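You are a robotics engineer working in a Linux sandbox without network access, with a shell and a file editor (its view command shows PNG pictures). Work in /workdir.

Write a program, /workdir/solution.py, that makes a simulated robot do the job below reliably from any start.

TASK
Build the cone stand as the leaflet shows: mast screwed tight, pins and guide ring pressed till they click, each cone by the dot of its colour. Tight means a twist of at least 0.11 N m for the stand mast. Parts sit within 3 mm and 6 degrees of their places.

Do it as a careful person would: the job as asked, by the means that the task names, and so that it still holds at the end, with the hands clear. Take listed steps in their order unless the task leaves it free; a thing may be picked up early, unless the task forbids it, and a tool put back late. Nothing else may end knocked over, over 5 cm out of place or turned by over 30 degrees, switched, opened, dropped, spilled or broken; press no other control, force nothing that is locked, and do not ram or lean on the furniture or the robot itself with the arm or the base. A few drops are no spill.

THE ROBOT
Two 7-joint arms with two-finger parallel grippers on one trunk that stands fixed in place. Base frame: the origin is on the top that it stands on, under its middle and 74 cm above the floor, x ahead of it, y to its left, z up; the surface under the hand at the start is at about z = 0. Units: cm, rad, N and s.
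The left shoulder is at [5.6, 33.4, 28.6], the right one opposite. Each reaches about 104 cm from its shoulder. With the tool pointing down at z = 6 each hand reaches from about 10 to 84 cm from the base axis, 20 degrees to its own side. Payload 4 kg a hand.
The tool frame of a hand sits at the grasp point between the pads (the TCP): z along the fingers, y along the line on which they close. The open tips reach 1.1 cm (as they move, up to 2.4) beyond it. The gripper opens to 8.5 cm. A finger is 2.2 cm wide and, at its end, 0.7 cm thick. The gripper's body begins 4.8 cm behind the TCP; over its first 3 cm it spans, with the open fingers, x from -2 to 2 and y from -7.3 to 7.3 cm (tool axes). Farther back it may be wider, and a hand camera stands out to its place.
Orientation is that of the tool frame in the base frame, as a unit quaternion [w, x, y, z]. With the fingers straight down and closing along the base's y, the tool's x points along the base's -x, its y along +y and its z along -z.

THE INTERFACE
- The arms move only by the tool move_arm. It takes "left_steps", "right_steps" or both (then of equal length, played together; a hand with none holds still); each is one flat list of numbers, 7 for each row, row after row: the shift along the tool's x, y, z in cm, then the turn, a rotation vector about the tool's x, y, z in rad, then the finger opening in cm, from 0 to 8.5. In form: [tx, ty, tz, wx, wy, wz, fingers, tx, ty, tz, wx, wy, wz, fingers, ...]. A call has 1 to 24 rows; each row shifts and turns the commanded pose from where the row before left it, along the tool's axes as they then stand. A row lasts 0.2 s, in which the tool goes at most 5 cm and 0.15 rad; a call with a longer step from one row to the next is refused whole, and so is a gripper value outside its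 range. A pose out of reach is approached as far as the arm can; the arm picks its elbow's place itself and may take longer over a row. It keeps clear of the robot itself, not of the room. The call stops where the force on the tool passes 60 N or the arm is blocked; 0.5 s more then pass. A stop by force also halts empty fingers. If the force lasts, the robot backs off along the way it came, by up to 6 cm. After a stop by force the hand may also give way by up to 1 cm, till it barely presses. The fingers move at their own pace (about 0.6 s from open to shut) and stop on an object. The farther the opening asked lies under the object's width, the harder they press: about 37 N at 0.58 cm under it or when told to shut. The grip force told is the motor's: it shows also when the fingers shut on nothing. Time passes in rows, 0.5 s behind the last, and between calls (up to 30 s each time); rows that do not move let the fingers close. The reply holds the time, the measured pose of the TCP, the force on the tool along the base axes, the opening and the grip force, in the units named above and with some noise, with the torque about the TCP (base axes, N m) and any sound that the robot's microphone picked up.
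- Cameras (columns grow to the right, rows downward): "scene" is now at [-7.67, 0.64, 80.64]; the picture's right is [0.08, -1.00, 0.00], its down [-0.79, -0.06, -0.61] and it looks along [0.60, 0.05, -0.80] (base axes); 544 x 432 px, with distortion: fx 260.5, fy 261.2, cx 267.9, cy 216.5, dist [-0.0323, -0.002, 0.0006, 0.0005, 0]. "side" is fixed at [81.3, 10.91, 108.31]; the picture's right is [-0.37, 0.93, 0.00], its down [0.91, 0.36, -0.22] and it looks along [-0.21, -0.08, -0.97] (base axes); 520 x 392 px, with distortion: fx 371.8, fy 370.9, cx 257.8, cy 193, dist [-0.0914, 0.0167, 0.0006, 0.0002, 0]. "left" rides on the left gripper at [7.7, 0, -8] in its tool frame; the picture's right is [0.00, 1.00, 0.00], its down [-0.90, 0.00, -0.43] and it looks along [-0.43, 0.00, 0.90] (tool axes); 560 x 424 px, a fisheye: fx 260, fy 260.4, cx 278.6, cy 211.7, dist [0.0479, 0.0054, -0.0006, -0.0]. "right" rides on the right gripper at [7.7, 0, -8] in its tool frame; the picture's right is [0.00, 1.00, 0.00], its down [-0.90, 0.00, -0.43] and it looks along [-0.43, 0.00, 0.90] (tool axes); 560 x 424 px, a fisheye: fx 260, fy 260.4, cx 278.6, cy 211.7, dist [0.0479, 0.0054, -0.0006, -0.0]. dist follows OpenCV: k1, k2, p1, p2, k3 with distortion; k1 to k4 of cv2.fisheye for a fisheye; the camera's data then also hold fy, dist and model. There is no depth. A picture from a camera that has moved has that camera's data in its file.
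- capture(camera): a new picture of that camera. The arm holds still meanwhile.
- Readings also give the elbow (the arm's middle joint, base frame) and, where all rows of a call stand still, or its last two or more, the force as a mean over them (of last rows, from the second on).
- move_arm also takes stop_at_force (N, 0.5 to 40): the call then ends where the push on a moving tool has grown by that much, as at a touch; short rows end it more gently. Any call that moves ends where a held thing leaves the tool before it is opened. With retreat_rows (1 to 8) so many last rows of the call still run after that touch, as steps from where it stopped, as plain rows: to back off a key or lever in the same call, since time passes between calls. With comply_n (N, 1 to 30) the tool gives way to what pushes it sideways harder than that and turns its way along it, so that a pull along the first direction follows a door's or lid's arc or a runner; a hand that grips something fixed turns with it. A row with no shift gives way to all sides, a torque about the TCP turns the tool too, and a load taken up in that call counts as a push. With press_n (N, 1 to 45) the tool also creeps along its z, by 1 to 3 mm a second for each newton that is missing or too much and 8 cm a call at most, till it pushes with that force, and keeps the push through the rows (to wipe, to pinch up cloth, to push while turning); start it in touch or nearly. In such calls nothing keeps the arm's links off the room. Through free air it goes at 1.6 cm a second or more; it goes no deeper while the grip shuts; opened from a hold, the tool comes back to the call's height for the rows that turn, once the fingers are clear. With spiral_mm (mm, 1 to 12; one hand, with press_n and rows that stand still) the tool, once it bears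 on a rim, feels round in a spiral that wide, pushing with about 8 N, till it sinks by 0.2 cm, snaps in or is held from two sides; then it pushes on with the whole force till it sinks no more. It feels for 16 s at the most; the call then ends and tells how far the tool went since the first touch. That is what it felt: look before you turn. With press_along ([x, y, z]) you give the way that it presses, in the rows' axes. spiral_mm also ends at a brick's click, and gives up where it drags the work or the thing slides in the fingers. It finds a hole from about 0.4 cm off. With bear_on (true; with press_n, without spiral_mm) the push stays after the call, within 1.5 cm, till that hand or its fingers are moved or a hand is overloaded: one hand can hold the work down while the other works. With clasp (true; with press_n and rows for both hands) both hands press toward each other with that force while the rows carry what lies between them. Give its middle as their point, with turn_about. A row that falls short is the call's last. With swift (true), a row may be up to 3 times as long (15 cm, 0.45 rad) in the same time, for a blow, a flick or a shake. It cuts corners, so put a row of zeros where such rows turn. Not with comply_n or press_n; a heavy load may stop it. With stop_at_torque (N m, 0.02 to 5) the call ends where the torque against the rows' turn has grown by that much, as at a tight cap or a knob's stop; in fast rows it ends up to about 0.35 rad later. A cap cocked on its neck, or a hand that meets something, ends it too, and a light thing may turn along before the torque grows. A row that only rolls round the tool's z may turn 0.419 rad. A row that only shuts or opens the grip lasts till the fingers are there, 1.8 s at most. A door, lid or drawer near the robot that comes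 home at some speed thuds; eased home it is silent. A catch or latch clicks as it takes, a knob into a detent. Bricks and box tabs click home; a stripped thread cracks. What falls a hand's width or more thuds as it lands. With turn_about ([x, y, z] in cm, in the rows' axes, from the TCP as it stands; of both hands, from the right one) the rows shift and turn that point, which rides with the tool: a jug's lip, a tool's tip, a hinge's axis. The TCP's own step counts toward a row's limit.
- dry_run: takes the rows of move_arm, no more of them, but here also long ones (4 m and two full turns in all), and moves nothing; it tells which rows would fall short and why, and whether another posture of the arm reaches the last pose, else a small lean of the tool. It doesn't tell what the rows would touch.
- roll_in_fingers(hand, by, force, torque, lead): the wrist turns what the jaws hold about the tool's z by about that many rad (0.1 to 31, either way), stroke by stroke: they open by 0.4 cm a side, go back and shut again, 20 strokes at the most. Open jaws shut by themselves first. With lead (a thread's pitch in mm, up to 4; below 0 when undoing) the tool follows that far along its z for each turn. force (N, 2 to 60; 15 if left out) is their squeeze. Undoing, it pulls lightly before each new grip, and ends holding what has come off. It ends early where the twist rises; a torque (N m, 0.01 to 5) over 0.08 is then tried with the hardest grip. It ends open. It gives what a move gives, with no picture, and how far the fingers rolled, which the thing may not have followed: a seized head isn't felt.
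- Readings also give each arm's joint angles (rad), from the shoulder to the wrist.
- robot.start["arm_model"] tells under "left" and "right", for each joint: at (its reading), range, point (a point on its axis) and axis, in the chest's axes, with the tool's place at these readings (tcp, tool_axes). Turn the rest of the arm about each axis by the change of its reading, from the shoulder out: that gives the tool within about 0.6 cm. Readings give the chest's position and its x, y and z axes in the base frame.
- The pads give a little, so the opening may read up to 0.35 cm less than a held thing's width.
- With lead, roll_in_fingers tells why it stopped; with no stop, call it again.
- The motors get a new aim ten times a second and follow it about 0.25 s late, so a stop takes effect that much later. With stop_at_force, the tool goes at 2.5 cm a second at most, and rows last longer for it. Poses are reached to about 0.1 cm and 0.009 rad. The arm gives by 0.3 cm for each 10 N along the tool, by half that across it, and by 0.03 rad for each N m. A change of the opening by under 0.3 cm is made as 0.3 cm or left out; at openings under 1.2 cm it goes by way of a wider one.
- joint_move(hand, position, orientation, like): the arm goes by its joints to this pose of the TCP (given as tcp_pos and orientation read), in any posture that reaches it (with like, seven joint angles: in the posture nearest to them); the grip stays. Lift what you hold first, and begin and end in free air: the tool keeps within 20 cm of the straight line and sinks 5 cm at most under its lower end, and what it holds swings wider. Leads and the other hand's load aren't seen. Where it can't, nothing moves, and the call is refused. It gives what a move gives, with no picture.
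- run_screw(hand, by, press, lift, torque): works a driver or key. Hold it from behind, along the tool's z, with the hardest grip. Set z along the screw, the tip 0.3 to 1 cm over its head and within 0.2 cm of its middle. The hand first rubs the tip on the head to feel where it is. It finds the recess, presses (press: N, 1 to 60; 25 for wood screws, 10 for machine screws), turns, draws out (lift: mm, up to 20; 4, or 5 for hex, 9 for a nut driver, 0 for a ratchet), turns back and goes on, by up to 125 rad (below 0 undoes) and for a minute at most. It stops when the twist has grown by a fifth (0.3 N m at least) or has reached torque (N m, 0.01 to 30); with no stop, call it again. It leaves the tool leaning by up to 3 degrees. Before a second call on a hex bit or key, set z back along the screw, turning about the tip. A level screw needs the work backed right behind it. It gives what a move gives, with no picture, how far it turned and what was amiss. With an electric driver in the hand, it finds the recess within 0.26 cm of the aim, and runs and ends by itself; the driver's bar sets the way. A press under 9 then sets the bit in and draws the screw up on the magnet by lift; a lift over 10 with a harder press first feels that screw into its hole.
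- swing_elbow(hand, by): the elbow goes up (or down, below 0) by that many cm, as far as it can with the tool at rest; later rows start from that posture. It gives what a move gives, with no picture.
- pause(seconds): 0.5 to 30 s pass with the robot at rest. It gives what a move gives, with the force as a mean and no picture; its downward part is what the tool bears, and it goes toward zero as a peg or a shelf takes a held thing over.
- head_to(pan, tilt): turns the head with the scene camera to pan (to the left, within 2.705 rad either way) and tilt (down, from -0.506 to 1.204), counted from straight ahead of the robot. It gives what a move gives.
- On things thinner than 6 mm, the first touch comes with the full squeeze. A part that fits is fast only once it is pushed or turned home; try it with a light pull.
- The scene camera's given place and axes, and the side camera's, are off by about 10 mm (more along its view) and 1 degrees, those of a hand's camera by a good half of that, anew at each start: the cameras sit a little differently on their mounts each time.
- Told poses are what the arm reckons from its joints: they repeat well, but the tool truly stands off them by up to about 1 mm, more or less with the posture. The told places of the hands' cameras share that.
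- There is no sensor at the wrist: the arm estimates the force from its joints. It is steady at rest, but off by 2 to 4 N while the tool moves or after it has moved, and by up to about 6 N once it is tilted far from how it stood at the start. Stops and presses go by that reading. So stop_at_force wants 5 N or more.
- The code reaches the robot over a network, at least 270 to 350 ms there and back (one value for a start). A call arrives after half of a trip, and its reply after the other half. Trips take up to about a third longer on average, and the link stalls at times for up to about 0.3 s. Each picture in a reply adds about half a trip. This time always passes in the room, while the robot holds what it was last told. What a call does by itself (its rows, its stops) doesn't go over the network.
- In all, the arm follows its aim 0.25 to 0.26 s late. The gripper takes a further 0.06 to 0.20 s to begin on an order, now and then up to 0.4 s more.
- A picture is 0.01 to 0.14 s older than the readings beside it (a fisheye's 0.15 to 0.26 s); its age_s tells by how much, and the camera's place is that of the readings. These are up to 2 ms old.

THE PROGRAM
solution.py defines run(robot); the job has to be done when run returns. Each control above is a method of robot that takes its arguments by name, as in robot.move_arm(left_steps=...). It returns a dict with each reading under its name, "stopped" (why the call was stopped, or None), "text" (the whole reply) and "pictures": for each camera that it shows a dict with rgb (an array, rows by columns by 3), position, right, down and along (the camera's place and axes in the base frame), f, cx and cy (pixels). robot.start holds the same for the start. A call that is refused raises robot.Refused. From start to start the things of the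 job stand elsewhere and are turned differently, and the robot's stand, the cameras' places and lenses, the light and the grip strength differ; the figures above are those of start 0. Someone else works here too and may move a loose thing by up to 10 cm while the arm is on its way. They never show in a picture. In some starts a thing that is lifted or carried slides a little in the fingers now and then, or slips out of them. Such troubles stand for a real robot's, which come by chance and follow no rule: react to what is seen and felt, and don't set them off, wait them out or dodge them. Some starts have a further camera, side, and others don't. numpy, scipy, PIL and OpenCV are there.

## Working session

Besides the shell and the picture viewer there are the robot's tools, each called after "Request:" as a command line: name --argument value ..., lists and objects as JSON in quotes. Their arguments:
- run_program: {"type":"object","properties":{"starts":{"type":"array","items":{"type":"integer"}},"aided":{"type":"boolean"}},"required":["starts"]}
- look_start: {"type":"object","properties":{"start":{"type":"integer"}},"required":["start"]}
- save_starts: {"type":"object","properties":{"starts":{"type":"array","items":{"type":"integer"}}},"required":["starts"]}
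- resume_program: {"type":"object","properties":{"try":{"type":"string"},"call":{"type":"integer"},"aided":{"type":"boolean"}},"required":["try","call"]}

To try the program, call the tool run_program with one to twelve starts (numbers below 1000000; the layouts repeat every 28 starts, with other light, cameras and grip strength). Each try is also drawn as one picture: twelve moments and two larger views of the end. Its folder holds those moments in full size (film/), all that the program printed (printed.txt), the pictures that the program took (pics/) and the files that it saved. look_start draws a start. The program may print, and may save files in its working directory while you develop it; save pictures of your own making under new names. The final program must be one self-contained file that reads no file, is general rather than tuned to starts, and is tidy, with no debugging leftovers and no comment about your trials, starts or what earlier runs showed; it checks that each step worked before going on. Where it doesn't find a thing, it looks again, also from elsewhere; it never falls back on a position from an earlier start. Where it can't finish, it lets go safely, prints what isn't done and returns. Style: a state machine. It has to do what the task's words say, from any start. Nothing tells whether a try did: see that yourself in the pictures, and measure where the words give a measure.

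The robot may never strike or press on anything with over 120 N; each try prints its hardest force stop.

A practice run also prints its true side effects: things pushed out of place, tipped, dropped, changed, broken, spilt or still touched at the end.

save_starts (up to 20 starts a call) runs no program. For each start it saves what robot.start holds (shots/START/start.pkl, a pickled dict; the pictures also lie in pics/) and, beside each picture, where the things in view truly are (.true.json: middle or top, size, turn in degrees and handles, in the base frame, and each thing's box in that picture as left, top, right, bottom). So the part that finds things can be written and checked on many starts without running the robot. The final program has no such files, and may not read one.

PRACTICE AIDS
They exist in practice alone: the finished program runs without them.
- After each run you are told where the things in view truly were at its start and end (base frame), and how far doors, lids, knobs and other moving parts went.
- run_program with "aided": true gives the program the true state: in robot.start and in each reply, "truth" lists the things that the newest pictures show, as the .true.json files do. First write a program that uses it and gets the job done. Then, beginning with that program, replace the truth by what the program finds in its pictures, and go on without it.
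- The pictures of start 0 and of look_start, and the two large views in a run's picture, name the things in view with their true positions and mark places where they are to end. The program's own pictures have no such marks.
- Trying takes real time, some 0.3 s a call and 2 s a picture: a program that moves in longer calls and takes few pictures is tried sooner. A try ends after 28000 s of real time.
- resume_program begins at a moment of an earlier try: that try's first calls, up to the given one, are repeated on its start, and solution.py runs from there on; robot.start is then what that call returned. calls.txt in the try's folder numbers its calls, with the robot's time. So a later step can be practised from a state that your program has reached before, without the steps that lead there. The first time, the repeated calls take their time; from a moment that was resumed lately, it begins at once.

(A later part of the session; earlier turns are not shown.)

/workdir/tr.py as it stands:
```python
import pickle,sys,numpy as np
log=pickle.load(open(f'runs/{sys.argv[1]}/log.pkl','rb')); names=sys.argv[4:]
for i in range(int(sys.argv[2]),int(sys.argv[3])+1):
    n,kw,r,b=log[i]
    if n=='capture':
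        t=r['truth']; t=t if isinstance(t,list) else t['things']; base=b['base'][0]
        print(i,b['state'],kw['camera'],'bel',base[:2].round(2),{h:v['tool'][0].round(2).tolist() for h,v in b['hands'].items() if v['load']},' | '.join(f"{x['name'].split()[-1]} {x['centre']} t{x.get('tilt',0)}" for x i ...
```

Request:
run_program --starts '[66,86,87,92,99,100,102,103,104,107]' --aided true

```text
start 66: the program ran to its end; ended at 1305 s after 654 calls; force stops 0; side effects: none; picture: runs/020_start66/film.png
truly, at the start (base frame, cm): cone stand base middle [51.9, 5.1, 1.7], turned 91.0 degrees; cone holder middle [56.7, -39.6, 2.6], turned -14.0 degrees; red rayon cone middle [44.6, -21.7, 5.5], turned -59.0 degrees; cone holder middle [62.1, -31.5, 2.6], turned 108.0 degrees; yellow rayon cone middle [49.0, -38.0, 5.5], turned 0.0 degrees; cone holder middle [58.9, -23.8, 2.6], turned 20.0 degrees; green rayon cone middle [49.1, -14.6, 5.5], turned 0.0 degrees; cone holder middle [59.0, -13.6, 2.6], turned -128.0 degrees; blue rayon cone middle [52.0, -29.2, 5.5], turned -9.0 degrees; spool pin middle [56.5, 42.5, 5.2], turned 0.0 degrees; spool pin middle [52.3, 42.5, 5.2], turned 0.0 degrees; spool pin middle [48.1, 42.5, 5.2], turned 0.0 degrees; spool pin middle [43.9, 42.5, 5.2], turned 0.0 degrees; stand mast middle [62.6, 31.1, 2.1], turned -180.0 degrees; guide ring middle [50.0, 27.5, 1.8], turned 0.0 degrees; stand parts tray middle [53.5, 32.0, 1.0], turned 90.0 degrees
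truly, at the end (base frame, cm): cone stand base middle [51.7, 5.2, 1.7], turned 91.0 degrees; cone holder middle [46.8, 0.2, 4.2], turned -71.0 degrees; red rayon cone middle [56.8, 0.3, 7.4], turned -133.0 degrees; cone holder middle [56.8, 0.3, 4.2], turned 168.0 degrees; yellow rayon cone middle [56.7, 10.3, 7.4], turned 106.0 degrees; cone holder middle [46.6, 10.1, 4.2], turned 95.0 degrees; green rayon cone middle [46.6, 10.0, 7.4], turned 165.0 degrees; cone holder middle [56.6, 10.3, 4.2], turned -97.0 degrees; blue rayon cone middle [46.8, 0.1, 7.4], turned 82.0 degrees; spool pin middle [46.8, 0.1, 5.0], turned 1.0 degrees; spool pin middle [46.6, 10.1, 5.0], turned 91.0 degrees; spool pin middle [56.8, 0.3, 5.0], turned -89.0 degrees; spool pin middle [56.6, 10.3, 5.0], turned 1.0 degrees; stand mast middle [51.7, 5.2, 12.9], turned -24.0 degrees; guide ring middle [51.7, 5.2, 23.6], turned 2.0 degrees; pink daisy t-shirt middle [30.4, -51.3, 3.2], its own corners (two of the hem, then the upper outer ends) [[30.0, -43.4, 0.1], [30.8, -50.6, 0.1], [20.6, -56.2, 0.1], [38.1, -45.8, 0.1]], the middle of its top edge [28.2, -59.7, 0.5], 21% lying open
666s [304] examine: the pin is not in the fingers as it was taken
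692s [313] examine: the pin is not in the fingers as it was taken
911s [430] insert: the holder does not go down to its seat
926s [439] insert: the holder does not go down to its seat
943s [449] insert: the holder does not go down to its seat
961s [460] insert: the holder does not go down to its seat
1305s [654] The cone stand is built.

start 86: the program ran to its end; ended at 1208 s after 616 calls; force stops 0; side effects: none; picture: runs/020_start86/film.png
truly, at the start (base frame, cm): cone stand base middle [51.1, -4.7, 1.7], turned 89.0 degrees; cone holder middle [60.8, -44.8, 2.6], turned -86.0 degrees; red rayon cone middle [45.7, -27.4, 5.5], turned -175.0 degrees; cone holder middle [59.6, -36.0, 2.6], turned 2.0 degrees; yellow rayon cone middle [48.7, -45.8, 5.5], turned -65.0 degrees; cone holder middle [62.1, -29.1, 2.6], turned -123.0 degrees; green rayon cone middle [48.6, -19.7, 5.5], turned -77.0 degrees; cone holder middle [57.0, -19.8, 2.6], turned 12.0 degrees; blue rayon cone middle [49.1, -36.5, 5.5], turned 2.0 degrees; spool pin middle [55.6, 36.4, 5.2], turned -8.0 degrees; spool pin middle [51.5, 37.0, 5.2], turned -8.0 degrees; spool pin middle [47.3, 37.6, 5.2], turned -8.0 degrees; spool pin middle [43.2, 38.2, 5.2], turned -8.0 degrees; stand mast middle [59.9, 24.2, 2.1], turned 172.0 degrees; guide ring middle [47.0, 22.5, 1.8], turned -8.0 degrees; stand parts tray middle [51.1, 26.4, 1.0], turned 82.0 degrees
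truly, at the end (base frame, cm): cone stand base middle [50.8, -4.4, 1.7], turned 89.0 degrees; cone holder middle [55.7, -9.5, 4.2], turned -42.0 degrees; red rayon cone middle [55.6, -9.5, 7.4], turned 108.0 degrees; cone holder middle [45.6, -9.3, 4.2], turned -60.0 degrees; yellow rayon cone middle [55.9, 0.6, 7.4], turned 38.0 degrees; cone holder middle [56.0, 0.5, 4.2], turned 155.0 degrees; green rayon cone middle [45.8, 0.8, 7.4], turned -3.0 degrees; cone holder middle [45.8, 0.8, 4.2], turned 69.0 degrees; blue rayon cone middle [45.7, -9.3, 7.4], turned -164.0 degrees; spool pin middle [55.7, -9.5, 5.0], turned 7.0 degrees; spool pin middle [45.9, 0.7, 5.0], turned 154.0 degrees; spool pin middle [55.9, 0.5, 5.0], turned 5.0 degrees; spool pin middle [45.7, -9.3, 5.0], turned -53.0 degrees; stand mast middle [50.8, -4.4, 12.9], turned -25.0 degrees; guide ring middle [50.8, -4.4, 23.6], turned -1.0 degrees; pink daisy t-shirt middle [30.4, -56.3, 3.2], its own corners (two of the hem, then the upper outer ends) [[30.0, -48.4, 0.1], [30.8, -55.6, 0.1], [20.6, -61.2, 0.1], [38.1, -50.8, 0.1]], the middle of its top edge [28.2, -64.7, 0.5], 21% lying open
677s heard snap in insert
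1002s [498] carry: the blue cone has left the fingers
1208s [616] The cone stand is built.

start 87: the program ran to its end; ended at 1194 s after 574 calls; force stops 0; side effects: none; picture: runs/020_start87/film.png
truly, at the start (base frame, cm): cone stand base middle [59.5, -5.6, 1.7], turned -89.0 degrees; cone holder middle [55.1, -45.7, 2.6], turned -60.0 degrees; red rayon cone middle [52.9, -30.5, 5.5], turned 177.0 degrees; cone holder middle [58.5, -39.2, 2.6], turned -8.0 degrees; yellow rayon cone middle [47.0, -45.5, 5.5], turned -8.0 degrees; cone holder middle [59.5, -31.6, 2.6], turned -8.0 degrees; green rayon cone middle [50.2, -22.3, 5.5], turned -8.0 degrees; cone holder middle [58.7, -23.2, 2.6], turned 178.0 degrees; blue rayon cone middle [50.3, -37.4, 5.5], turned 88.0 degrees; spool pin middle [56.6, 33.3, 5.2], turned -3.0 degrees; spool pin middle [52.4, 33.5, 5.2], turned -3.0 degrees; spool pin middle [48.2, 33.7, 5.2], turned -3.0 degrees; spool pin middle [44.0, 33.9, 5.2], turned -3.0 degrees; stand mast middle [62.1, 21.6, 2.1], turned 177.0 degrees; guide ring middle [49.3, 18.6, 1.8], turned -3.0 degrees; cone tray middle [53.0, -34.6, 0.5], turned 82.0 degrees
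truly, at the end (base frame, cm): cone stand base middle [59.3, -5.4, 1.7], turned -89.0 degrees; cone holder middle [64.2, -0.3, 4.2], turned -59.0 degrees; red rayon cone middle [54.3, -0.6, 7.4], turned -2.0 degrees; cone holder middle [54.4, -10.6, 4.2], turned -52.0 degrees; yellow rayon cone middle [54.4, -10.6, 7.4], turned 98.0 degrees; cone holder middle [54.3, -0.5, 4.2], turned 68.0 degrees; green rayon cone middle [64.4, -10.2, 7.4], turned -22.0 degrees; cone holder middle [64.5, -10.3, 4.2], turned 150.0 degrees; blue rayon cone middle [64.3, -0.3, 7.4], turned -76.0 degrees; spool pin middle [54.4, -10.5, 5.0], turned -122.0 degrees; spool pin middle [64.2, -0.3, 5.0], turned -3.0 degrees; spool pin middle [54.2, -0.5, 5.0], turned 178.0 degrees; spool pin middle [64.4, -10.3, 5.0], turned 30.0 degrees; stand mast middle [59.3, -5.4, 12.9], turned -24.0 degrees; guide ring middle [59.3, -5.4, 23.6], turned -89.0 degrees; pink daisy t-shirt middle [30.4, -61.3, 3.2], its own corners (two of the hem, then the upper outer ends) [[30.0, -53.4, 0.1], [30.8, -60.6, 0.1], [20.6, -66.2, 0.1], [38.1, -55.8, 0.1]], the middle of its top edge [28.2, -69.7, 0.5], 21% lying open
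1194s [574] The cone stand is built.

start 92: the program ran to its end; ended at 1144 s after 572 calls; force stops 0; side effects: none; picture: runs/020_start92/film.png
truly, at the start (base frame, cm): cone stand base middle [49.1, -2.2, 1.7], turned 33.0 degrees; cone holder middle [22.9, -37.4, 2.6], turned -16.0 degrees; red rayon cone middle [25.5, -16.0, 5.5], turned -45.0 degrees; cone holder middle [27.4, -28.9, 2.6], turned -45.0 degrees; yellow rayon cone middle [16.2, -30.5, 5.5], turned 67.0 degrees; cone holder middle [30.9, -22.7, 2.6], turned 8.0 degrees; green rayon cone middle [31.0, -10.5, 5.5], turned -45.0 degrees; cone holder middle [37.4, -16.3, 2.6], turned -18.0 degrees; blue rayon cone middle [18.9, -18.6, 5.5], turned -128.0 degrees; spool pin middle [78.9, 24.4, 5.2], turned -50.0 degrees; spool pin middle [76.2, 27.7, 5.2], turned -50.0 degrees; spool pin middle [73.5, 30.9, 5.2], turned -50.0 degrees; spool pin middle [70.8, 34.1, 5.2], turned -50.0 degrees; stand mast middle [74.1, 12.5, 2.1], turned 130.0 degrees; guide ring middle [64.7, 21.5, 1.8], turned -121.0 degrees; cone stand leaflet middle [32.3, 30.7, 13.3], turned 36.0 degrees
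truly, at the end (base frame, cm): cone stand base middle [49.0, -2.1, 1.7], turned 32.0 degrees; cone holder middle [42.1, -0.6, 4.2], turned 100.0 degrees; red rayon cone middle [47.5, -8.9, 7.4], turned -118.0 degrees; cone holder middle [47.4, -9.0, 4.2], turned 61.0 degrees; yellow rayon cone middle [56.0, -3.7, 7.5], turned 84.0 degrees; cone holder middle [50.5, 4.8, 4.2], turned 131.0 degrees; green rayon cone middle [50.5, 4.7, 7.4], turned -58.0 degrees; cone holder middle [55.9, -3.7, 4.3], turned 90.0 degrees; blue rayon cone middle [42.0, -0.6, 7.4], turned 69.0 degrees; spool pin middle [42.0, -0.6, 5.0], turned 13.0 degrees; spool pin middle [47.4, -9.0, 5.0], turned 43.0 degrees; spool pin middle [50.5, 4.8, 5.0], turned -137.0 degrees; spool pin middle [55.9, -3.6, 5.1], turned -63.0 degrees; stand mast middle [49.0, -2.1, 12.9], turned 7.0 degrees; guide ring middle [49.0, -2.1, 23.6], turned -148.0 degrees; cone stand leaflet middle [32.3, 30.7, 13.3], turned 36.0 degrees
598s heard snap in insert
1144s [572] The cone stand is built.

start 99: the program ran to its end; ended at 1226 s after 606 calls; force stops 0; side effects: none; picture: runs/020_start99/film.png
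truly, at the start (base frame, cm): cone stand base middle [50.9, -7.7, 1.7], turned -81.0 degrees; cone holder middle [59.5, -47.4, 2.6], turned 0.0 degrees; red rayon cone middle [46.8, -31.5, 5.5], turned -138.0 degrees; cone holder middle [59.5, -39.8, 2.6], turned 0.0 degrees; yellow rayon cone middle [46.4, -48.4, 5.5], turned -25.0 degrees; cone holder middle [59.5, -32.2, 2.6], turned 0.0 degrees; green rayon cone middle [49.0, -24.3, 5.5], turned 0.0 degrees; cone holder middle [59.5, -24.6, 2.6], turned 0.0 degrees; blue rayon cone middle [46.5, -39.4, 5.5], turned -157.0 degrees; spool pin middle [56.3, 32.1, 5.2], turned 1.0 degrees; spool pin middle [52.1, 32.0, 5.2], turned 1.0 degrees; spool pin middle [47.9, 32.0, 5.2], turned 1.0 degrees; spool pin middle [43.7, 31.9, 5.2], turned 1.0 degrees; stand mast middle [62.5, 20.8, 2.1], turned -179.0 degrees; guide ring middle [50.0, 17.0, 1.8], turned 1.0 degrees; stand parts tray middle [53.5, 21.6, 1.0], turned 91.0 degrees
truly, at the end (base frame, cm): cone stand base middle [50.7, -7.6, 1.7], turned -81.0 degrees; cone holder middle [56.4, -11.7, 4.2], turned 123.0 degrees; red rayon cone middle [45.0, -3.6, 7.4], turned 51.0 degrees; cone holder middle [54.7, -1.8, 4.2], turned 174.0 degrees; yellow rayon cone middle [46.6, -13.3, 7.4], turned -161.0 degrees; cone holder middle [44.9, -3.5, 4.2], turned 159.0 degrees; green rayon cone middle [56.4, -11.7, 7.4], turned -155.0 degrees; cone holder middle [46.6, -13.3, 4.2], turned -146.0 degrees; blue rayon cone middle [54.7, -1.8, 7.4], turned -58.0 degrees; spool pin middle [54.8, -1.8, 5.0], turned 39.0 degrees; spool pin middle [56.4, -11.7, 5.0], turned -61.0 degrees; spool pin middle [46.5, -13.3, 5.0], turned -47.0 degrees; spool pin middle [44.9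, -3.4, 5.0], turned -49.0 degrees; stand mast middle [50.7, -7.6, 12.9], turned -16.0 degrees; guide ring middle [50.7, -7.6, 23.6], turned 9.0 degrees; pink daisy t-shirt middle [30.4, -61.3, 3.2], its own corners (two of the hem, then the upper outer ends) [[30.0, -53.4, 0.1], [30.8, -60.6, 0.1], [20.6, -66.2, 0.1], [38.1, -55.8, 0.1]], the middle of its top edge [28.2, -69.7, 0.5], 21% lying open
555s heard snap in insert
625s heard snap in insert
791s [368] approach: a holder nearby is not where it was
1226s [606] The cone stand is built.

start 100: the program ran to its end; ended at 1204 s after 588 calls; force stops 0; side effects: none; picture: runs/020_start100/film.png
truly, at the start (base frame, cm): cone stand base middle [60.1, 3.2, 1.7], turned -162.0 degrees; cone holder middle [59.5, -37.4, 2.6], turned 0.0 degrees; red rayon cone middle [49.0, -22.1, 5.5], turned 0.0 degrees; cone holder middle [57.6, -30.6, 2.6], turned -158.0 degrees; yellow rayon cone middle [45.8, -37.6, 5.5], turned 59.0 degrees; cone holder middle [55.8, -22.6, 2.6], turned 179.0 degrees; green rayon cone middle [50.3, -12.9, 5.5], turned 88.0 degrees; cone holder middle [59.5, -14.6, 2.6], turned 0.0 degrees; blue rayon cone middle [45.9, -29.0, 5.5], turned -97.0 degrees; spool pin middle [55.2, 43.1, 5.2], turned -3.0 degrees; spool pin middle [51.0, 43.3, 5.2], turned -3.0 degrees; spool pin middle [46.8, 43.6, 5.2], turned -3.0 degrees; spool pin middle [42.6, 43.8, 5.2], turned -3.0 degrees; stand mast middle [60.6, 31.3, 2.1], turned 177.0 degrees; guide ring middle [47.9, 28.5, 1.8], turned -3.0 degrees; stand parts tray middle [51.6, 32.8, 1.0], turned 87.0 degrees
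truly, at the end (base frame, cm): cone stand base middle [59.8, 3.4, 1.7], turned -162.0 degrees; cone holder middle [56.5, -2.9, 4.2], turned 28.0 degrees; red rayon cone middle [62.9, 9.7, 7.4], turned 3.0 degrees; cone holder middle [66.1, 0.1, 4.2], turned -170.0 degrees; yellow rayon cone middle [53.6, 6.5, 7.4], turned -88.0 degrees; cone holder middle [53.5, 6.6, 4.2], turned -47.0 degrees; green rayon cone middle [56.6, -2.7, 7.4], turned -179.0 degrees; cone holder middle [62.9, 9.7, 4.2], turned -27.0 degrees; blue rayon cone middle [66.1, 0.1, 7.4], turned 100.0 degrees; spool pin middle [66.1, 0.1, 5.0], turned -76.0 degrees; spool pin middle [53.5, 6.6, 5.0], turned -61.0 degrees; spool pin middle [56.5, -2.9, 5.0], turned -75.0 degrees; spool pin middle [63.0, 9.7, 5.0], turned 13.0 degrees; stand mast middle [59.8, 3.4, 12.9], turned -21.0 degrees; guide ring middle [59.8, 3.4, 23.6], turned 17.0 degrees; pink daisy t-shirt middle [30.4, -51.3, 3.2], its own corners (two of the hem, then the upper outer ends) [[30.0, -43.4, 0.1], [30.8, -50.6, 0.1], [20.6, -56.2, 0.1], [38.1, -45.8, 0.1]], the middle of its top edge [28.2, -59.7, 0.5], 21% lying open
1204s [588] The cone stand is built.

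start 102: the program ran to its end; ended at 1274 s after 599 calls; force stops 0; side effects: none; picture: runs/020_start102/film.png
truly, at the start (base frame, cm): cone stand base middle [52.2, 2.8, 1.7], turned 84.0 degrees; cone holder middle [59.1, -36.3, 2.6], turned -1.0 degrees; red rayon cone middle [44.7, -21.8, 5.5], turned 59.0 degrees; cone holder middle [51.8, -21.4, 2.6], turned -175.0 degrees; yellow rayon cone middle [46.0, -36.7, 5.5], turned -138.0 degrees; cone holder middle [61.7, -22.2, 2.6], turned -175.0 degrees; green rayon cone middle [52.3, -12.5, 5.5], turned -144.0 degrees; cone holder middle [59.4, -13.5, 2.6], turned -1.0 degrees; blue rayon cone middle [59.6, -29.1, 5.5], turned -85.0 degrees; spool pin middle [57.8, 42.2, 5.2], turned 1.0 degrees; spool pin middle [53.6, 42.2, 5.2], turned 1.0 degrees; spool pin middle [49.4, 42.1, 5.2], turned 1.0 degrees; spool pin middle [45.2, 42.1, 5.2], turned 1.0 degrees; stand mast middle [63.9, 30.9, 2.1], turned 1.0 degrees; guide ring middle [49.6, 24.3, 1.8], turned 98.0 degrees; stand parts tray middle [54.9, 31.7, 1.0], turned 91.0 degrees
truly, at the end (base frame, cm): cone stand base middle [52.0, 2.9, 1.7], turned 84.0 degrees; cone holder middle [57.5, 7.3, 4.2], turned 23.0 degrees; red rayon cone middle [56.4, -2.8, 7.4], turned -142.0 degrees; cone holder middle [46.5, -1.5, 4.2], turned -62.0 degrees; yellow rayon cone middle [57.6, 7.3, 7.4], turned 50.0 degrees; cone holder middle [56.4, -2.7, 4.2], turned 133.0 degrees; green rayon cone middle [47.7, 8.3, 7.4], turned 13.0 degrees; cone holder middle [47.6, 8.3, 4.2], turned 67.0 degrees; blue rayon cone middle [46.5, -1.4, 7.4], turned -2.0 degrees; spool pin middle [46.5, -1.6, 5.0], turned -5.0 degrees; spool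 pin middle [47.6, 8.4, 5.0], turned 84.0 degrees; spool pin middle [56.5, -2.7, 5.0], turned -5.0 degrees; stand mast middle [52.0, 2.9, 12.9], turned -9.0 degrees; guide ring middle [52.0, 2.9, 23.6], turned -6.0 degrees; pink daisy t-shirt middle [30.4, -51.3, 3.2], its own corners (two of the hem, then the upper outer ends) [[30.0, -43.4, 0.1], [30.8, -50.6, 0.1], [20.6, -56.2, 0.1], [38.1, -45.8, 0.1]], the middle of its top edge [28.2, -59.7, 0.5], 21% lying open
512s [227] enter: the pin does not go in
547s heard snap in insert
1274s [599] The cone stand is built.

start 103: the program ran to its end; ended at 1181 s after 571 calls; force stops 0; side effects: none; picture: runs/020_start103/film.png
truly, at the start (base frame, cm): cone stand base middle [51.6, 2.4, 1.7], turned 89.0 degrees; cone holder middle [59.5, -37.4, 2.6], turned 0.0 degrees; red rayon cone middle [49.0, -22.1, 5.5], turned 0.0 degrees; cone holder middle [62.9, -30.0, 2.6], turned 71.0 degrees; yellow rayon cone middle [51.4, -37.1, 5.5], turned 51.0 degrees; cone holder middle [59.5, -22.2, 2.6], turned 0.0 degrees; green rayon cone middle [49.0, -14.3, 5.5], turned 0.0 degrees; cone holder middle [57.1, -16.3, 2.6], turned -87.0 degrees; blue rayon cone middle [49.0, -29.9, 5.5], turned 0.0 degrees; spool pin middle [58.4, 42.4, 5.2], turned 1.0 degrees; spool pin middle [54.2, 42.3, 5.2], turned 1.0 degrees; spool pin middle [50.0, 42.2, 5.2], turned 1.0 degrees; spool pin middle [45.8, 42.1, 5.2], turned 1.0 degrees; stand mast middle [64.7, 31.1, 2.1], turned -179.0 degrees; guide ring middle [50.8, 24.8, 1.8], turned -55.0 degrees; cone stand leaflet middle [22.1, -4.2, 13.3], turned 86.0 degrees
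truly, at the end (base frame, cm): cone stand base middle [51.5, 2.4, 1.7], turned 89.0 degrees; cone holder middle [46.4, -2.6, 4.2], turned -76.0 degrees; red rayon cone middle [56.3, -2.8, 7.4], turned -91.0 degrees; cone holder middle [56.5, 7.4, 4.2], turned -21.0 degrees; yellow rayon cone middle [56.5, 7.4, 7.4], turned -145.0 degrees; cone holder middle [56.3, -2.7, 4.2], turned 44.0 degrees; green rayon cone middle [46.5, 7.4, 7.4], turned 164.0 degrees; cone holder middle [46.5, 7.4, 4.2], turned -13.0 degrees; blue rayon cone middle [46.4, -2.6, 7.4], turned 89.0 degrees; spool pin middle [46.5, 7.5, 5.0], turned 120.0 degrees; spool pin middle [56.4, -2.7, 5.0], turned -89.0 degrees; spool pin middle [46.4, -2.5, 5.0], turned 1.0 degrees; spool pin middle [56.5, 7.3, 5.0], turned 0.0 degrees; stand mast middle [51.5, 2.4, 12.9], turned -10.0 degrees; guide ring middle [51.5, 2.4, 23.6], turned -90.0 degrees; pink daisy t-shirt middle [30.4, -51.3, 3.2], its own corners (two of the hem, then the upper outer ends) [[30.0, -43.4, 0.1], [30.8, -50.6, 0.1], [20.6, -56.2, 0.1], [38.1, -45.8, 0.1]], the middle of its top edge [28.2, -59.7, 0.5], 21% lying open
619s heard snap in insert
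1180s [571] The cone stand is built.

start 104: the program ran to its end; ended at 1214 s after 586 calls; force stops 0; side effects: none; picture: runs/020_start104/film.png
truly, at the start (base frame, cm): cone stand base middle [57.7, 2.6, 1.7], turned -179.0 degrees; cone holder middle [61.2, -37.4, 2.6], turned -111.0 degrees; red rayon cone middle [48.7, -23.6, 5.5], turned 89.0 degrees; cone holder middle [62.0, -28.8, 2.6], turned 101.0 degrees; yellow rayon cone middle [44.8, -37.1, 5.5], turned -119.0 degrees; cone holder middle [60.9, -21.7, 2.6], turned 137.0 degrees; green rayon cone middle [51.5, -15.7, 5.5], turned -96.0 degrees; cone holder middle [59.5, -14.6, 2.6], turned 0.0 degrees; blue rayon cone middle [49.0, -29.9, 5.5], turned 0.0 degrees; spool pin middle [57.3, 41.7, 5.2], turned -8.0 degrees; spool pin middle [53.1, 42.4, 5.2], turned -8.0 degrees; spool pin middle [49.0, 43.0, 5.2], turned -8.0 degrees; spool pin middle [44.8, 43.6, 5.2], turned -8.0 degrees; stand mast middle [61.6, 29.6, 2.1], turned 172.0 degrees; guide ring middle [47.5, 29.7, 1.8], turned 122.0 degrees; stand parts tray middle [52.8, 31.8, 1.0], turned 82.0 degrees
truly, at the end (base frame, cm): cone stand base middle [57.4, 2.7, 1.7], turned -178.0 degrees; cone holder middle [52.3, 7.6, 4.2], turned 85.0 degrees; red rayon cone middle [62.3, 7.8, 7.4], turned 76.0 degrees; cone holder middle [62.6, -2.2, 4.2], turned 42.0 degrees; yellow rayon cone middle [52.2, 7.5, 7.4], turned 78.0 degrees; cone holder middle [62.3, 7.9, 4.2], turned 114.0 degrees; green rayon cone middle [52.5, -2.4, 7.4], turned 71.0 degrees; cone holder middle [52.5, -2.4, 4.2], turned -64.0 degrees; blue rayon cone middle [62.6, -2.1, 7.4], turned -148.0 degrees; spool pin middle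 [52.6, -2.4, 5.0], turned -9.0 degrees; spool pin middle [52.2, 7.6, 5.0], turned 101.0 degrees; spool pin middle [62.2, 7.9, 5.0], turned 11.0 degrees; spool pin middle [62.5, -2.1, 5.0], turned -50.0 degrees; stand mast middle [57.4, 2.7, 12.9], turned -23.0 degrees; guide ring middle [57.4, 2.7, 23.6], turned 92.0 degrees; pink daisy t-shirt middle [30.4, -51.3, 3.2], its own corners (two of the hem, then the upper outer ends) [[30.0, -43.4, 0.1], [30.8, -50.6, 0.1], [20.6, -56.2, 0.1], [38.1, -45.8, 0.1]], the middle of its top edge [28.2, -59.7, 0.5], 21% lying open
496s [221] enter: the pin does not go in
531s heard snap in insert
595s heard snap in insert
1213s [586] The cone stand is built.

start 107: the program ran to its end; ended at 1135 s after 574 calls; force stops 0; side effects: none; picture: runs/020_start107/film.png
truly, at the start (base frame, cm): cone stand base middle [47.3, -6.2, 1.7], turned 134.0 degrees; cone holder middle [83.8, -23.8, 2.6], turned 58.0 degrees; red rayon cone middle [63.8, -23.4, 5.5], turned 46.0 degrees; cone holder middle [73.4, -23.2, 2.6], turned 34.0 degrees; yellow rayon cone middle [76.5, -31.4, 5.5], turned 62.0 degrees; cone holder middle [69.7, -16.7, 2.6], turned 160.0 degrees; green rayon cone middle [58.4, -19.0, 5.5], turned 61.0 degrees; cone holder middle [66.1, -9.9, 2.6], turned 74.0 degrees; blue rayon cone middle [69.4, -28.8, 5.5], turned 46.0 degrees; spool pin middle [25.1, 27.9, 5.2], turned 50.0 degrees; spool pin middle [22.4, 24.7, 5.2], turned 50.0 degrees; spool pin middle [19.7, 21.4, 5.2], turned 50.0 degrees; spool pin middle [17.0, 18.2, 5.2], turned 50.0 degrees; stand mast middle [37.7, 25.2, 2.1], turned -130.0 degrees; guide ring middle [32.4, 13.2, 1.8], turned 50.0 degrees; stand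 parts tray middle [31.2, 18.8, 1.0], turned 140.0 degrees
truly, at the end (base frame, cm): cone stand base middle [47.1, -6.3, 1.7], turned 135.0 degrees; cone holder middle [40.0, -6.3, 4.3], turned -2.0 degrees; red rayon cone middle [54.1, -6.4, 7.4], turned 45.0 degrees; cone holder middle [47.2, 0.8, 4.2], turned 110.0 degrees; yellow rayon cone middle [47.1, 0.8, 7.4], turned 17.0 degrees; cone holder middle [47.0, -13.4, 4.2], turned 24.0 degrees; green rayon cone middle [40.0, -6.3, 7.5], turned -89.0 degrees; cone holder middle [54.2, -6.4, 4.2], turned 89.0 degrees; blue rayon cone middle [47.0, -13.3, 7.4], turned 16.0 degrees; spool pin middle [40.0, -6.2, 5.1], turned 4.0 degrees; spool pin middle [47.1, 0.8, 5.0], turned 50.0 degrees; spool pin middle [54.2, -6.3, 5.0], turned 51.0 degrees; spool pin middle [47.0, -13.4, 5.0], turned -175.0 degrees; stand mast middle [47.1, -6.3, 12.9], turned 112.0 degrees; guide ring middle [47.1, -6.3, 23.6], turned 45.0 degrees
696s heard snap in insert
1135s [574] The cone stand is built.
```

```bash
cd /workdir; export OMP_NUM_THREADS=1 OPENBLAS_NUM_THREADS=1; python offs.py 020_start* 2>&1 | tail -12; for s in 92 107; do grep -E "snap|seated pin|choose pin" runs/020_start$s/dev.txt | cut -c1-200; done
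```

```text
Traceback (most recent call last):
  File "/workdir/offs.py", line 13, in <module>
    log=pickle.load(open(f'runs/{run}/log.pkl','rb')); seen={}
                    ~~~~^^^^^^^^^^^^^^^^^^^^^^^^^^^^
FileNotFoundError: [Errno 2] No such file or directory: 'runs/020_start*/log.pkl'
   429s [193] cpu  0.9 choose pin at [70.8, 34.05, 5.19] left cost 1.9 lean 0 -> [56.07, -3.6, 0.6]
      [219]  {'press_n': 16}  snap at [-0.03, -0.0, 0.71] ax [-0.006, 0.006] F [1.1, -1.1, 10.7] op 0.81
      fit seated pin x1 share 0.93 moved [-0.01, 0.03, -0.0] [0.1, -0.2, -0.0] ERR [0.03, -0.07, -0.1] tilt 0/0
   492s [224] cpu  1.2 choose pin at [73.5, 30.83, 5.2] left cost 2.8 lean 7 -> [50.7, 4.65, 0.6]
      [250]  {'press_n': 24}  snap at [-0.09, 0.12, 0.62] ax [-0.004, 0.005] F [1.7, 0.1, 19.4] op 0.81
      fit seated pin x1 share 0.94 moved [0.0, 0.01, 0.0] [-0.2, -0.2, -0.0] ERR [0.03, 0.04, 0.0] tilt 0/0
   550s [255] cpu  1.0 choose pin at [76.2, 27.63, 5.21] left cost 3.7 lean 14 -> [47.54, -9.1, 0.6]
      [278]  {'stop_at_force': 6} touch snap at [-0.06, 0.11, 0.73] ax [-0.003, 0.004] F [3.3, -2.7, -3.9] op 0.81
      fit seated pin x1 share 0.93 moved [-0.0, -0.01, -0.0] [0.2, -0.1, -0.0] ERR [0.01, 0.02, -0.0] tilt 0/1
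   603s [282] cpu  0.6 choose pin at [78.91, 24.42, 5.14] left cost 3.5 lean 21 -> [42.14, -0.64, 0.6]
      [308]  {'press_n': 31}  snap at [0.03, 0.11, 0.57] ax [-0.004, 0.017] F [1.5, -0.5, 32.2] op 0.81
      fit seated pin x1 share 0.92 moved [-0.0, 0.01, -0.0] [0.3, 0.3, -0.0] ERR [-0.01, -0.03, -0.0] tilt 0/1
      [547]  {'press_n': 24}  snap at [0.0, -0.06, 22.25] ax [-0.006, 0.019] F [4.0, -2.2, 21.8] op 2.2
   449s [205] cpu  1.6 choose pin at [19.63, 21.48, 5.17] right cost 1.7 lean 0 -> [54.4, -6.26, 0.6]
      [236]  {'press_n': 24}  snap at [-0.15, 0.01, 0.65] ax [-0.013, 0.009] F [3.1, 0.2, 21.1] op 0.81
      fit seated pin x1 share 0.93 moved [-0.0, -0.01, -0.0] [-0.1, -0.0, 0.0] ERR [-0.13, -0.06, -0.0] tilt 0/0
   522s [241] cpu  1.4 choose pin at [16.91, 18.26, 5.15] right cost 1.5 lean 0 -> [46.91, -13.33, 0.6]
      [266]  {'press_n': 16}  snap at [0.06, -0.04, 0.62] ax [-0.006, -0.001] F [-1.2, -0.7, 15.3] op 0.81
      fit seated pin x1 share 0.93 moved [-0.01, 0.01, -0.0] [0.1, 0.0, 0.0] ERR [-0.14, -0.0, -0.0] tilt 0/0
   584s [271] cpu  0.9 choose pin at [22.35, 24.69, 5.16] right cost 1.7 lean 0 -> [47.15, 0.84, 0.6]
      [298]  {'press_n': 16}  snap at [-0.06, 0.02, 0.58] ax [-0.005, 0.0] F [-1.7, -1.5, 14.1] op 0.81
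      fit seated pin x1 share 0.93 moved [-0.01, -0.0, -0.0] [-0.1, 0.1, -0.0] ERR [-0.1, -0.05, -0.0] tilt 0/0
   653s [303] cpu  0.5 choose pin at [25.05, 27.89, 5.16] right cost 1.6 lean 0 -> [39.98, -6.27, 0.6]
      [325]  {'stop_at_force': 6} touch snap at [-0.09, 0.0, 0.89] ax [-0.004, -0.001] F [1.1, 0.4, -3.4] op 0.81
      fit seated pin x1 share 0.93 moved [-0.01, -0.04, 0.0] [0.4, -0.2, 0.0] ERR [-0.11, -0.07, -0.1] tilt 0/1
      [546]  {'press_n': 31}  snap at [0.02, -0.05, 21.94] ax [-0.015, 0.011] F [1.7, -1.1, 30.4] op 2.2
```

```bash
cd /workdir; awk '/\[29[0-9]\]/{f=1} f{print} /\[335\]/{exit}' runs/020_start66/dev.txt | cut -c1-200 | head -50; echo ......;  awk '/\[41[0-9]\]/{f=1} f{print} /\[49[0-9]\]/{exit}' runs/020_start66/dev.txt | cut -c1-200 | head -80
```

```text
   633s [293] cpu  0.0 grasp op 0.81 in hand [0.02, 0.0, 4.33] axis [0.0, -0.0, -1.0] base [51.71, 5.17, 0.0] 1.0
   639s [295] cpu  0.7 carry 
      fit_held pin x2 share 0.00  moved [0.0, 0.0, 0.0] [-0.0, 0.0, 0.0] ERR [0.01, 0.04, -0.05] tilt 0/0 was ERR [0.01, 0.04, -0.05] 
   666s [304] cpu  3.4 examine op 0.81 in hand [0.02, 0.0, 4.33] axis [0.0, -0.0, -1.0] base [51.68, 5.18, 0.0] 1.1
!! examine: the pin is not in the fingers as it was taken
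   666s [304] cpu  0.0 recover 
      fit_held pin x2 share 0.00  moved [-0.0, -0.01, -0.0] [0.0, 0.0, 0.0] ERR [0.01, 0.04, -0.06] tilt 0/0 was ERR [0.01, 0.05, -0.06] 
   692s [313] cpu  2.6 examine op 0.81 in hand [0.02, 0.0, 4.33] axis [0.0, -0.0, -1.0] base [51.68, 5.18, 0.0] 1.0
!! examine: the pin is not in the fingers as it was taken
   692s [313] cpu  0.0 recover 
      fit_held pin x2 share 0.68  moved [0.0, -0.05, 0.08] [-0.1, -0.0, 0.0] ERR [0.02, 0.02, 0.04] tilt 0/0 was ERR [0.02, 0.06, -0.04] 
   718s [322] cpu  4.1 examine op 0.81 in hand [0.07, -0.0, 4.25] axis [-0.003, 0.0, -1.0] base [51.69, 5.2, 0.0] 1.0
      [323]     at [0.0, -0.01, 2.47] ax [0.001, 0.001] F [0.6, 0.0, 0.1] op 0.81
   719s [323] cpu  0.0 align 
      [324]  {'stop_at_force': 6}   at [0.02, 0.02, 1.3] ax [0.003, -0.0] F [0.0, 2.0, 4.6] op 0.81
   723s [324] cpu  0.0 enter 
      [325]  {'stop_at_force': 6} touch  at [0.02, -0.0, 1.0] ax [0.001, 0.001] F [1.6, -1.2, -0.3] op 0.81
   724s [325] cpu  0.0 insert 
      [326]  {'press_n': 16}  snap at [0.03, -0.01, 0.59] ax [-0.004, 0.007] F [0.3, 0.8, 14.5] op 0.81
   726s [326] cpu  0.0 click 
   732s [329] cpu  0.0 release 
      fit seated pin x1 share 0.93 moved [0.0, -0.0, -0.0] [0.0, -0.1, -0.0] ERR [-0.04, -0.01, -0.0] tilt 0/0
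   734s [331] cpu  0.1 verify base [51.66, 5.18, 0.0] 1.1
   734s [331] cpu  2.0 choose holder at [59.01, -13.54, 2.58] right cost 1.8 lean 0 -> [56.57, 10.28, 2.1]
      fit_resting holder x1 share 0.74  moved [0.03, 0.01, -0.01] [0.0, 0.0, 0.0] ERR [0.03, 0.07, -0.03] tilt 0/0 was ERR [0.01, 0.06, -0.02] 
   748s [337] cpu  0.5 approach [59.03, -13.53, 2.57]
   757s [342] cpu  0.0 grasp op 2.33 in hand [-0.03, 0.02, 4.28] axis [-0.002, -0.006, -1.0] base [51.66, 5.18, 0.0] 1.1
   761s [344] cpu  0.5 carry 
      fit_held holder x1 share 0.82  moved [0.0, 0.0, -0.04] [0.0, 0.0, 0.0] ERR [-0.07, 0.04, -0.08] tilt 0/0 was ERR [-0.07, 0.03, -0.04] 
   762s [346] cpu  0.4 examine op 2.33 in hand [-0.03, 0.02, 4.32] axis [-0.001, -0.006, -1.0] base [51.71, 5.2, 0.0] 1.0
      [347]     at [0.01, -0.05, 10.06] ax [-0.001, -0.0] F [-1.1, 0.5, -0.6] op 2.33
   764s [347] cpu  0.0 align 
      [348]  {'stop_at_force': 6}   at [0.03, 0.0, 8.7] ax [-0.001, -0.0] F [-1.9, -0.9, -0.8] op 2.33
   768s [348] cpu  0.0 enter 
      [349]  {'stop_at_force': 6}   at [0.03, 0.01, 1.99] ax [-0.001, -0.0] F [-3.5, -2.1, 3.3] op 2.33
   773s [349] cpu  0.0 insert 
      fit settle holder x1 share 0.75 moved [0.06, 0.01, -0.0] [-0.0, 0.0, -0.0] ERR [0.01, 0.03, -0.0] tilt 0/0
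      [352]     at [0.08, 0.04, 2.11] ax [-0.003, -0.002] F [-2.1, -1.8, 3.3] op 2.33
      [353]     at [0.07, 0.04, 2.11] ax [-0.007, -0.002] F [0.0, -0.5, 3.3] op 2.33
   777s [353] cpu  0.1 settle 
   780s [355] cpu  0.0 release 
      fit seated holder x1 share 0.76 moved [0.06, 0.04, -0.0] [0.1, 0.0, -0.0] ERR [0.06, 0.06, -0.0] tilt 0/0
   781s [357] cpu  0.2 verify base [51.69, 5.23, 0.0] 1.0
   781s [357] cpu  0.5 choose holder at [62.09, -31.48, 2.53] right cost 0.6 lean 0 -> [56.78, 0.32, 2.1]
      fit_resting holder x1 share 0.72  moved [-0.01, 0.04, -0.0] [0.0, 0.0, -0.0] ERR [-0.01, 0.06, -0.07] tilt 0/0 was ERR [-0.01, 0.02, -0.07] 
   789s [361] cpu  0.4 approach [62.09, -31.44, 2.53]
   798s [367] cpu  0.0 grasp op 2.33 in hand [-0.03, 0.02, 4.22] axis [0.006, -0.006, -1.0] base [51.69, 5.23, 0.0] 1.0
   802s [369] cpu  0.1 carry 
      fit_held holder x1 share 0.83  moved [-0.0, 0.0, -0.01] [0.0, 0.0, 0.0] ERR [-0.02, -0.05, -0.06] tilt 0/0 was ERR [-0.02, -0.05, -0.05] 
   803s [371] cpu  0.5 examine op 2.33 in hand [-0.03, 0.02, 4.23] axis [0.006, -0.006, -1.0] base [51.71, 5.21, 0.0] 1.0
......
   876s [412] cpu  1.1 approach [56.82, -39.31, 2.67]
   884s [417] cpu  0.0 grasp op 2.33 in hand [0.39, 0.0, 4.3] axis [-0.118, -0.001, -0.993] base [51.72, 5.21, 0.0] 1.0
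   890s [419] cpu  0.4 carry 
      fit_held holder x1 share 0.24  moved [0.0, -0.0, -0.04] [-0.0, -0.0, -0.0] ERR [-0.02, 0.06, -0.01] tilt 0/7 was ERR [-0.03, 0.06, 0.03] 
      fit_held holder x2 share 0.38  moved [0.05, -0.13, 0.08] [-0.7, -0.3, -0.0] ERR [0.01, -0.04, 0.1] tilt 1/7 was ERR [-0.03, 0.06, 0.03] 
   902s [426] cpu  1.7 examine op 2.33 in hand [0.52, -0.01, 4.21] axis [-0.132, 0.001, -0.991] base [51.73, 5.22, 0.0] 1.1
      [427]     at [-0.01, -0.08, 10.16] ax [0.004, 0.003] F [-1.3, 0.0, -0.5] op 2.33
      [428]     at [-0.02, 0.02, 10.16] ax [0.004, 0.003] F [-1.6, -0.2, -1.7] op 2.33
   905s [428] cpu  0.0 align 
      [429]  {'stop_at_force': 6}   at [-0.0, 0.05, 8.57] ax [0.004, 0.003] F [-2.6, 0.4, -1.9] op 2.33
   909s [429] cpu  0.0 enter 
      [430]  {'stop_at_force': 6} touch  at [-0.0, 0.06, 7.97] ax [0.004, 0.003] F [-0.1, 0.4, 1.1] op 2.33
   911s [430] cpu  0.0 insert 
!! insert: the holder does not go down to its seat
   911s [430] cpu  0.0 recover 
      fit_held holder x1 share 0.38  moved [0.0, 0.0, 0.02] [0.0, -0.0, -0.0] ERR [0.03, -0.1, 0.09] tilt 0/6 was ERR [0.03, -0.1, 0.07] 
      fit_held holder x2 share 0.48  moved [0.02, -0.0, 0.0] [-0.6, -0.3, -0.0] ERR [0.03, -0.09, 0.07] tilt 1/6 was ERR [0.03, -0.1, 0.07] 
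      fit pin_lean pin x2 share 0.82 moved [0.0, 0.04, -0.01] [-0.2, 0.6, -0.0] ERR [-0.04, -0.01, -0.01] tilt 1/2
   923s [437] cpu  1.4 examine op 2.33 in hand [0.53, -0.03, 4.2] axis [-0.144, 0.003, -0.99] base [51.71, 5.23, 0.0] 1.1
      [438]     at [-0.02, -0.02, 7.97] ax [-0.001, 0.001] F [-0.2, 0.1, -1.1] op 2.33
   925s [438] cpu  0.0 align 
      [439]  {'stop_at_force': 6} touch  at [-0.01, -0.02, 7.93] ax [-0.001, 0.001] F [-1.3, 0.2, -1.5] op 2.33
   926s [439] cpu  0.0 insert 
!! insert: the holder does not go down to its seat
   926s [439] cpu  0.0 recover 
      fit_held holder x1 share 0.33  moved [0.0, 0.0, -0.01] [-0.0, -0.0, -0.0] ERR [0.0, -0.07, 0.14] tilt 0/6 was ERR [0.0, -0.07, 0.16] 
      fit_held holder x2 share 0.52  moved [0.02, 0.02, -0.05] [-0.4, -0.3, -0.0] ERR [0.01, -0.03, 0.11] tilt 0/6 was ERR [0.0, -0.07, 0.16] 
      fit pin_lean pin x2 share 0.84 moved [-0.01, 0.03, -0.0] [-0.1, 0.5, 0.0] ERR [0.03, -0.04, -0.0] tilt 0/1
   938s [446] cpu  1.6 examine op 2.33 in hand [0.51, -0.05, 4.25] axis [-0.152, 0.006, -0.988] base [51.71, 5.21, 0.0] 1.1
      [447]     at [0.03, 0.02, 7.91] ax [-0.006, 0.008] F [-1.3, 0.1, -1.4] op 2.33
      [448]     at [0.02, 0.03, 7.89] ax [-0.007, 0.001] F [-2.4, -0.4, 0.5] op 2.33
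   941s [448] cpu  0.0 align 
      [449]  {'stop_at_force': 6} touch  at [0.03, 0.05, 7.87] ax [-0.007, 0.001] F [-0.5, 0.0, -0.1] op 2.33
   943s [449] cpu  0.0 insert 
!! insert: the holder does not go down to its seat
   943s [449] cpu  0.0 recover 
      fit_held holder x1 share 0.67 SLID moved [-0.05, 0.4, -0.36] [5.4, 1.2, -0.1] ERR [0.01, 0.18, -0.3] tilt 5/6 was ERR [0.02, -0.02, 0.08] 
      fit_held holder x2 share 0.58  moved [0.02, 0.01, -0.02] [-0.0, -0.2, -0.0] ERR [0.03, -0.0, 0.06] tilt 0/6 was ERR [0.02, -0.02, 0.08] 
      fit pin_lean pin x2 share 0.85 moved [0.01, 0.04, -0.0] [-0.5, 0.3, -0.0] ERR [-0.07, -0.0, -0.0] tilt 1/1
   956s [456] cpu  2.1 examine op 2.33 in hand [0.51, -0.07, 4.27] axis [-0.154, 0.009, -0.988] base [51.7, 5.21, 0.0] 1.1
      [457]     at [0.05, 0.08, 7.86] ax [-0.008, 0.001] F [-0.5, 0.3, -0.2] op 2.33
      [458]     at [-0.06, -0.04, 7.89] ax [0.001, 0.002] F [-0.4, -0.5, -0.6] op 2.33
      [459]     at [0.02, -0.03, 7.86] ax [0.001, 0.002] F [-0.6, -0.8, -1.2] op 2.33
   960s [459] cpu  0.0 align 
      [460]  {'stop_at_force': 6} touch  at [0.04, -0.05, 7.57] ax [0.001, 0.002] F [-1.9, 0.1, 0.0] op 2.33
   961s [460] cpu  0.0 insert 
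!! insert: the holder does not go down to its seat
   963s [461] cpu  0.0 recover 
      [464]  {'stop_at_force': 6} touch  
   976s [466] cpu  0.6 put_back 
   996s [482] cpu  1.3 survey 14: red  [44.6, -21.6, 5.5] | yell [49.0, -38.0, 5.6] | gree [49.1, -14.6, 5.5] | blue [52.0, -29.2, 5.4] | guid [50.0, 27.5, 1.7] | hold [56.6, -39.7, 2.6]
   996s [482] cpu  0.5 choose holder at [56.64, -39.69, 2.56] right cost 1.6 lean 7 -> [46.8, 0.12, 2.1]
      fit_resting holder x1 share 0.87  moved [0.01, 0.02, -0.01] [0.0, 0.0, -0.0] ERR [0.05, 0.03, -0.05] tilt 0/0 was ERR [0.04, 0.01, -0.04] 
  1004s [486] cpu  0.1 approach [56.65, -39.67, 2.55]
  1011s [490] cpu  0.0 grasp op 2.33 in hand [0.43, -0.01, 4.32] axis [-0.129, 0.002, -0.992] base [51.7, 5.21, 0.0] 1.1
```

```bash
cd /workdir; export OMP_NUM_THREADS=1 OPENBLAS_NUM_THREADS=1; grep -n "\[412\]" -B3 runs/020_start66/dev.txt | cut -c1-220; grep "survey" runs/020_start66/dev.txt | head -1; cat t26.py; python tr.py 020_start66 400 470 holder | cut -c1-330 | head -30
```

```text
181-   867s [408] cpu  0.1 verify base [51.72, 5.21, 0.0] 1.0
182-   867s [408] cpu  0.4 choose holder at [56.79, -39.27, 2.67] right cost 1.5 lean 7 -> [46.81, 0.12, 2.1]
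183-      fit_resting holder x1 share 0.54  moved [0.03, -0.04, 0.0] [0.0, 0.0, -0.0] ERR [0.12, 0.29, 0.07] tilt 8/0 was ERR [0.09, 0.33, 0.07] 
184:   876s [412] cpu  1.1 approach [56.82, -39.31, 2.67]
   164s [114] cpu 11.7 survey 14: red  [44.6, -21.6, 5.5] | yell [48.9, -38.0, 5.5] | gree [49.1, -14.6, 5.6] | blue [52.0, -29.2, 5.5] | guid [50.0, 27.5, 1.7] | mast [62.6, 31.2, 2.0]L | pin [52.3, 42.5, 5.1] | pin [56.5, 42.5, 5.1] | pin [48.1, 42.5, 5.2] | pin [43.9, 42.5, 5.2] | hold [59.0, -23.8, 2.5] | hold [56.8, -39.3, 2.7] | hold [62.1, -31.5, 2.5] | hold [59.0, -13.5, 2.6]
from tu import *
run=sys.argv[1]; ks=list(map(int,sys.argv[2:]))
log,vs=replay(run); ims=[]
for v in vs:
    if v.k in ks:
        loads=[Part(KINDS[h['load'][0]],Pose(*h['tool'])@Pose(*h['load'][1])) for h in v.bel['hands'].values() if h['load']]
        near=[p for p in v.parts if norm((p.centre-v.base.p)[:2])<13 or not loads]
        ims.append(draw(v,loads+near,sc=1.5 if 0 else 2,mask=False)[100:750,200:920])
save(ims,2)
402 settle right bel [51.7   5.22] {'right': [46.58, 10.18, 6.27]} holder [56.8, 0.3, 4.2] t0 | holder [46.5, 10.1, 4.2] t0 | holder [56.6, 10.3, 4.2] t0
408 verify right bel [51.73  5.2 ] {} holder [56.8, 0.3, 4.2] t0 | holder [46.6, 10.1, 4.2] t0 | holder [56.6, 10.3, 4.2] t0
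412 approach right bel [51.72  5.21] {} holder [56.8, 0.3, 4.2] t0 | holder [46.6, 10.1, 4.2] t0 | holder [56.6, 10.3, 4.2] t0
421 examine right bel [51.72  5.21] {'right': [46.91, 0.14, 15.84]} holder [46.9, 0.2, 13.6] t7 | holder [56.8, 0.3, 4.2] t0 | holder [46.6, 10.1, 4.2] t0 | holder [56.6, 10.3, 4.2] t0
425 examine left bel [51.73  5.22] {'right': [46.91, 0.14, 15.84]} holder [46.9, 0.2, 13.6] t7 | holder [56.8, 0.3, 4.2] t0 | holder [46.6, 10.1, 4.2] t0 | holder [56.6, 10.3, 4.2] t0
432 examine right bel [51.73  5.22] {'right': [46.84, 0.16, 12.21]} holder [46.8, 0.3, 10.0] t6 | holder [56.8, 0.3, 4.2] t0 | holder [46.7, 10.1, 4.2] t0 | holder [56.6, 10.3, 4.2] t0
436 examine left bel [51.71  5.23] {'right': [46.84, 0.16, 12.22]} holder [46.8, 0.3, 10.0] t6 | holder [56.8, 0.3, 4.2] t0 | holder [46.7, 10.1, 4.2] t0 | holder [56.6, 10.3, 4.2] t0
441 examine right bel [51.71  5.23] {'right': [46.81, 0.05, 12.19]} holder [46.8, 0.2, 9.9] t6 | holder [56.8, 0.3, 4.2] t0 | holder [46.7, 10.1, 4.2] t0 | holder [56.6, 10.3, 4.2] t0
445 examine left bel [51.71  5.21] {'right': [46.81, 0.05, 12.19]} holder [46.8, 0.2, 9.9] t6 | holder [56.8, 0.3, 4.2] t0 | holder [46.7, 10.1, 4.2] t0 | holder [56.6, 10.3, 4.2] t0
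451 examine right bel [51.71  5.21] {'right': [46.82, 0.04, 12.16]} holder [46.8, 0.2, 9.9] t6 | holder [56.8, 0.3, 4.2] t0 | holder [46.7, 10.1, 4.2] t0 | holder [56.7, 10.3, 4.2] t0
455 examine left bel [51.7   5.21] {'right': [46.82, 0.03, 12.16]} holder [46.8, 0.2, 9.9] t6 | holder [56.8, 0.3, 4.2] t0 | holder [46.7, 10.1, 4.2] t0 | holder [56.7, 10.3, 4.2] t0
470 survey right bel [51.7   5.21] {} holder [56.8, 0.3, 4.2] t0 | holder [46.7, 10.1, 4.2] t0 | holder [56.7, 10.3, 4.2] t0
```

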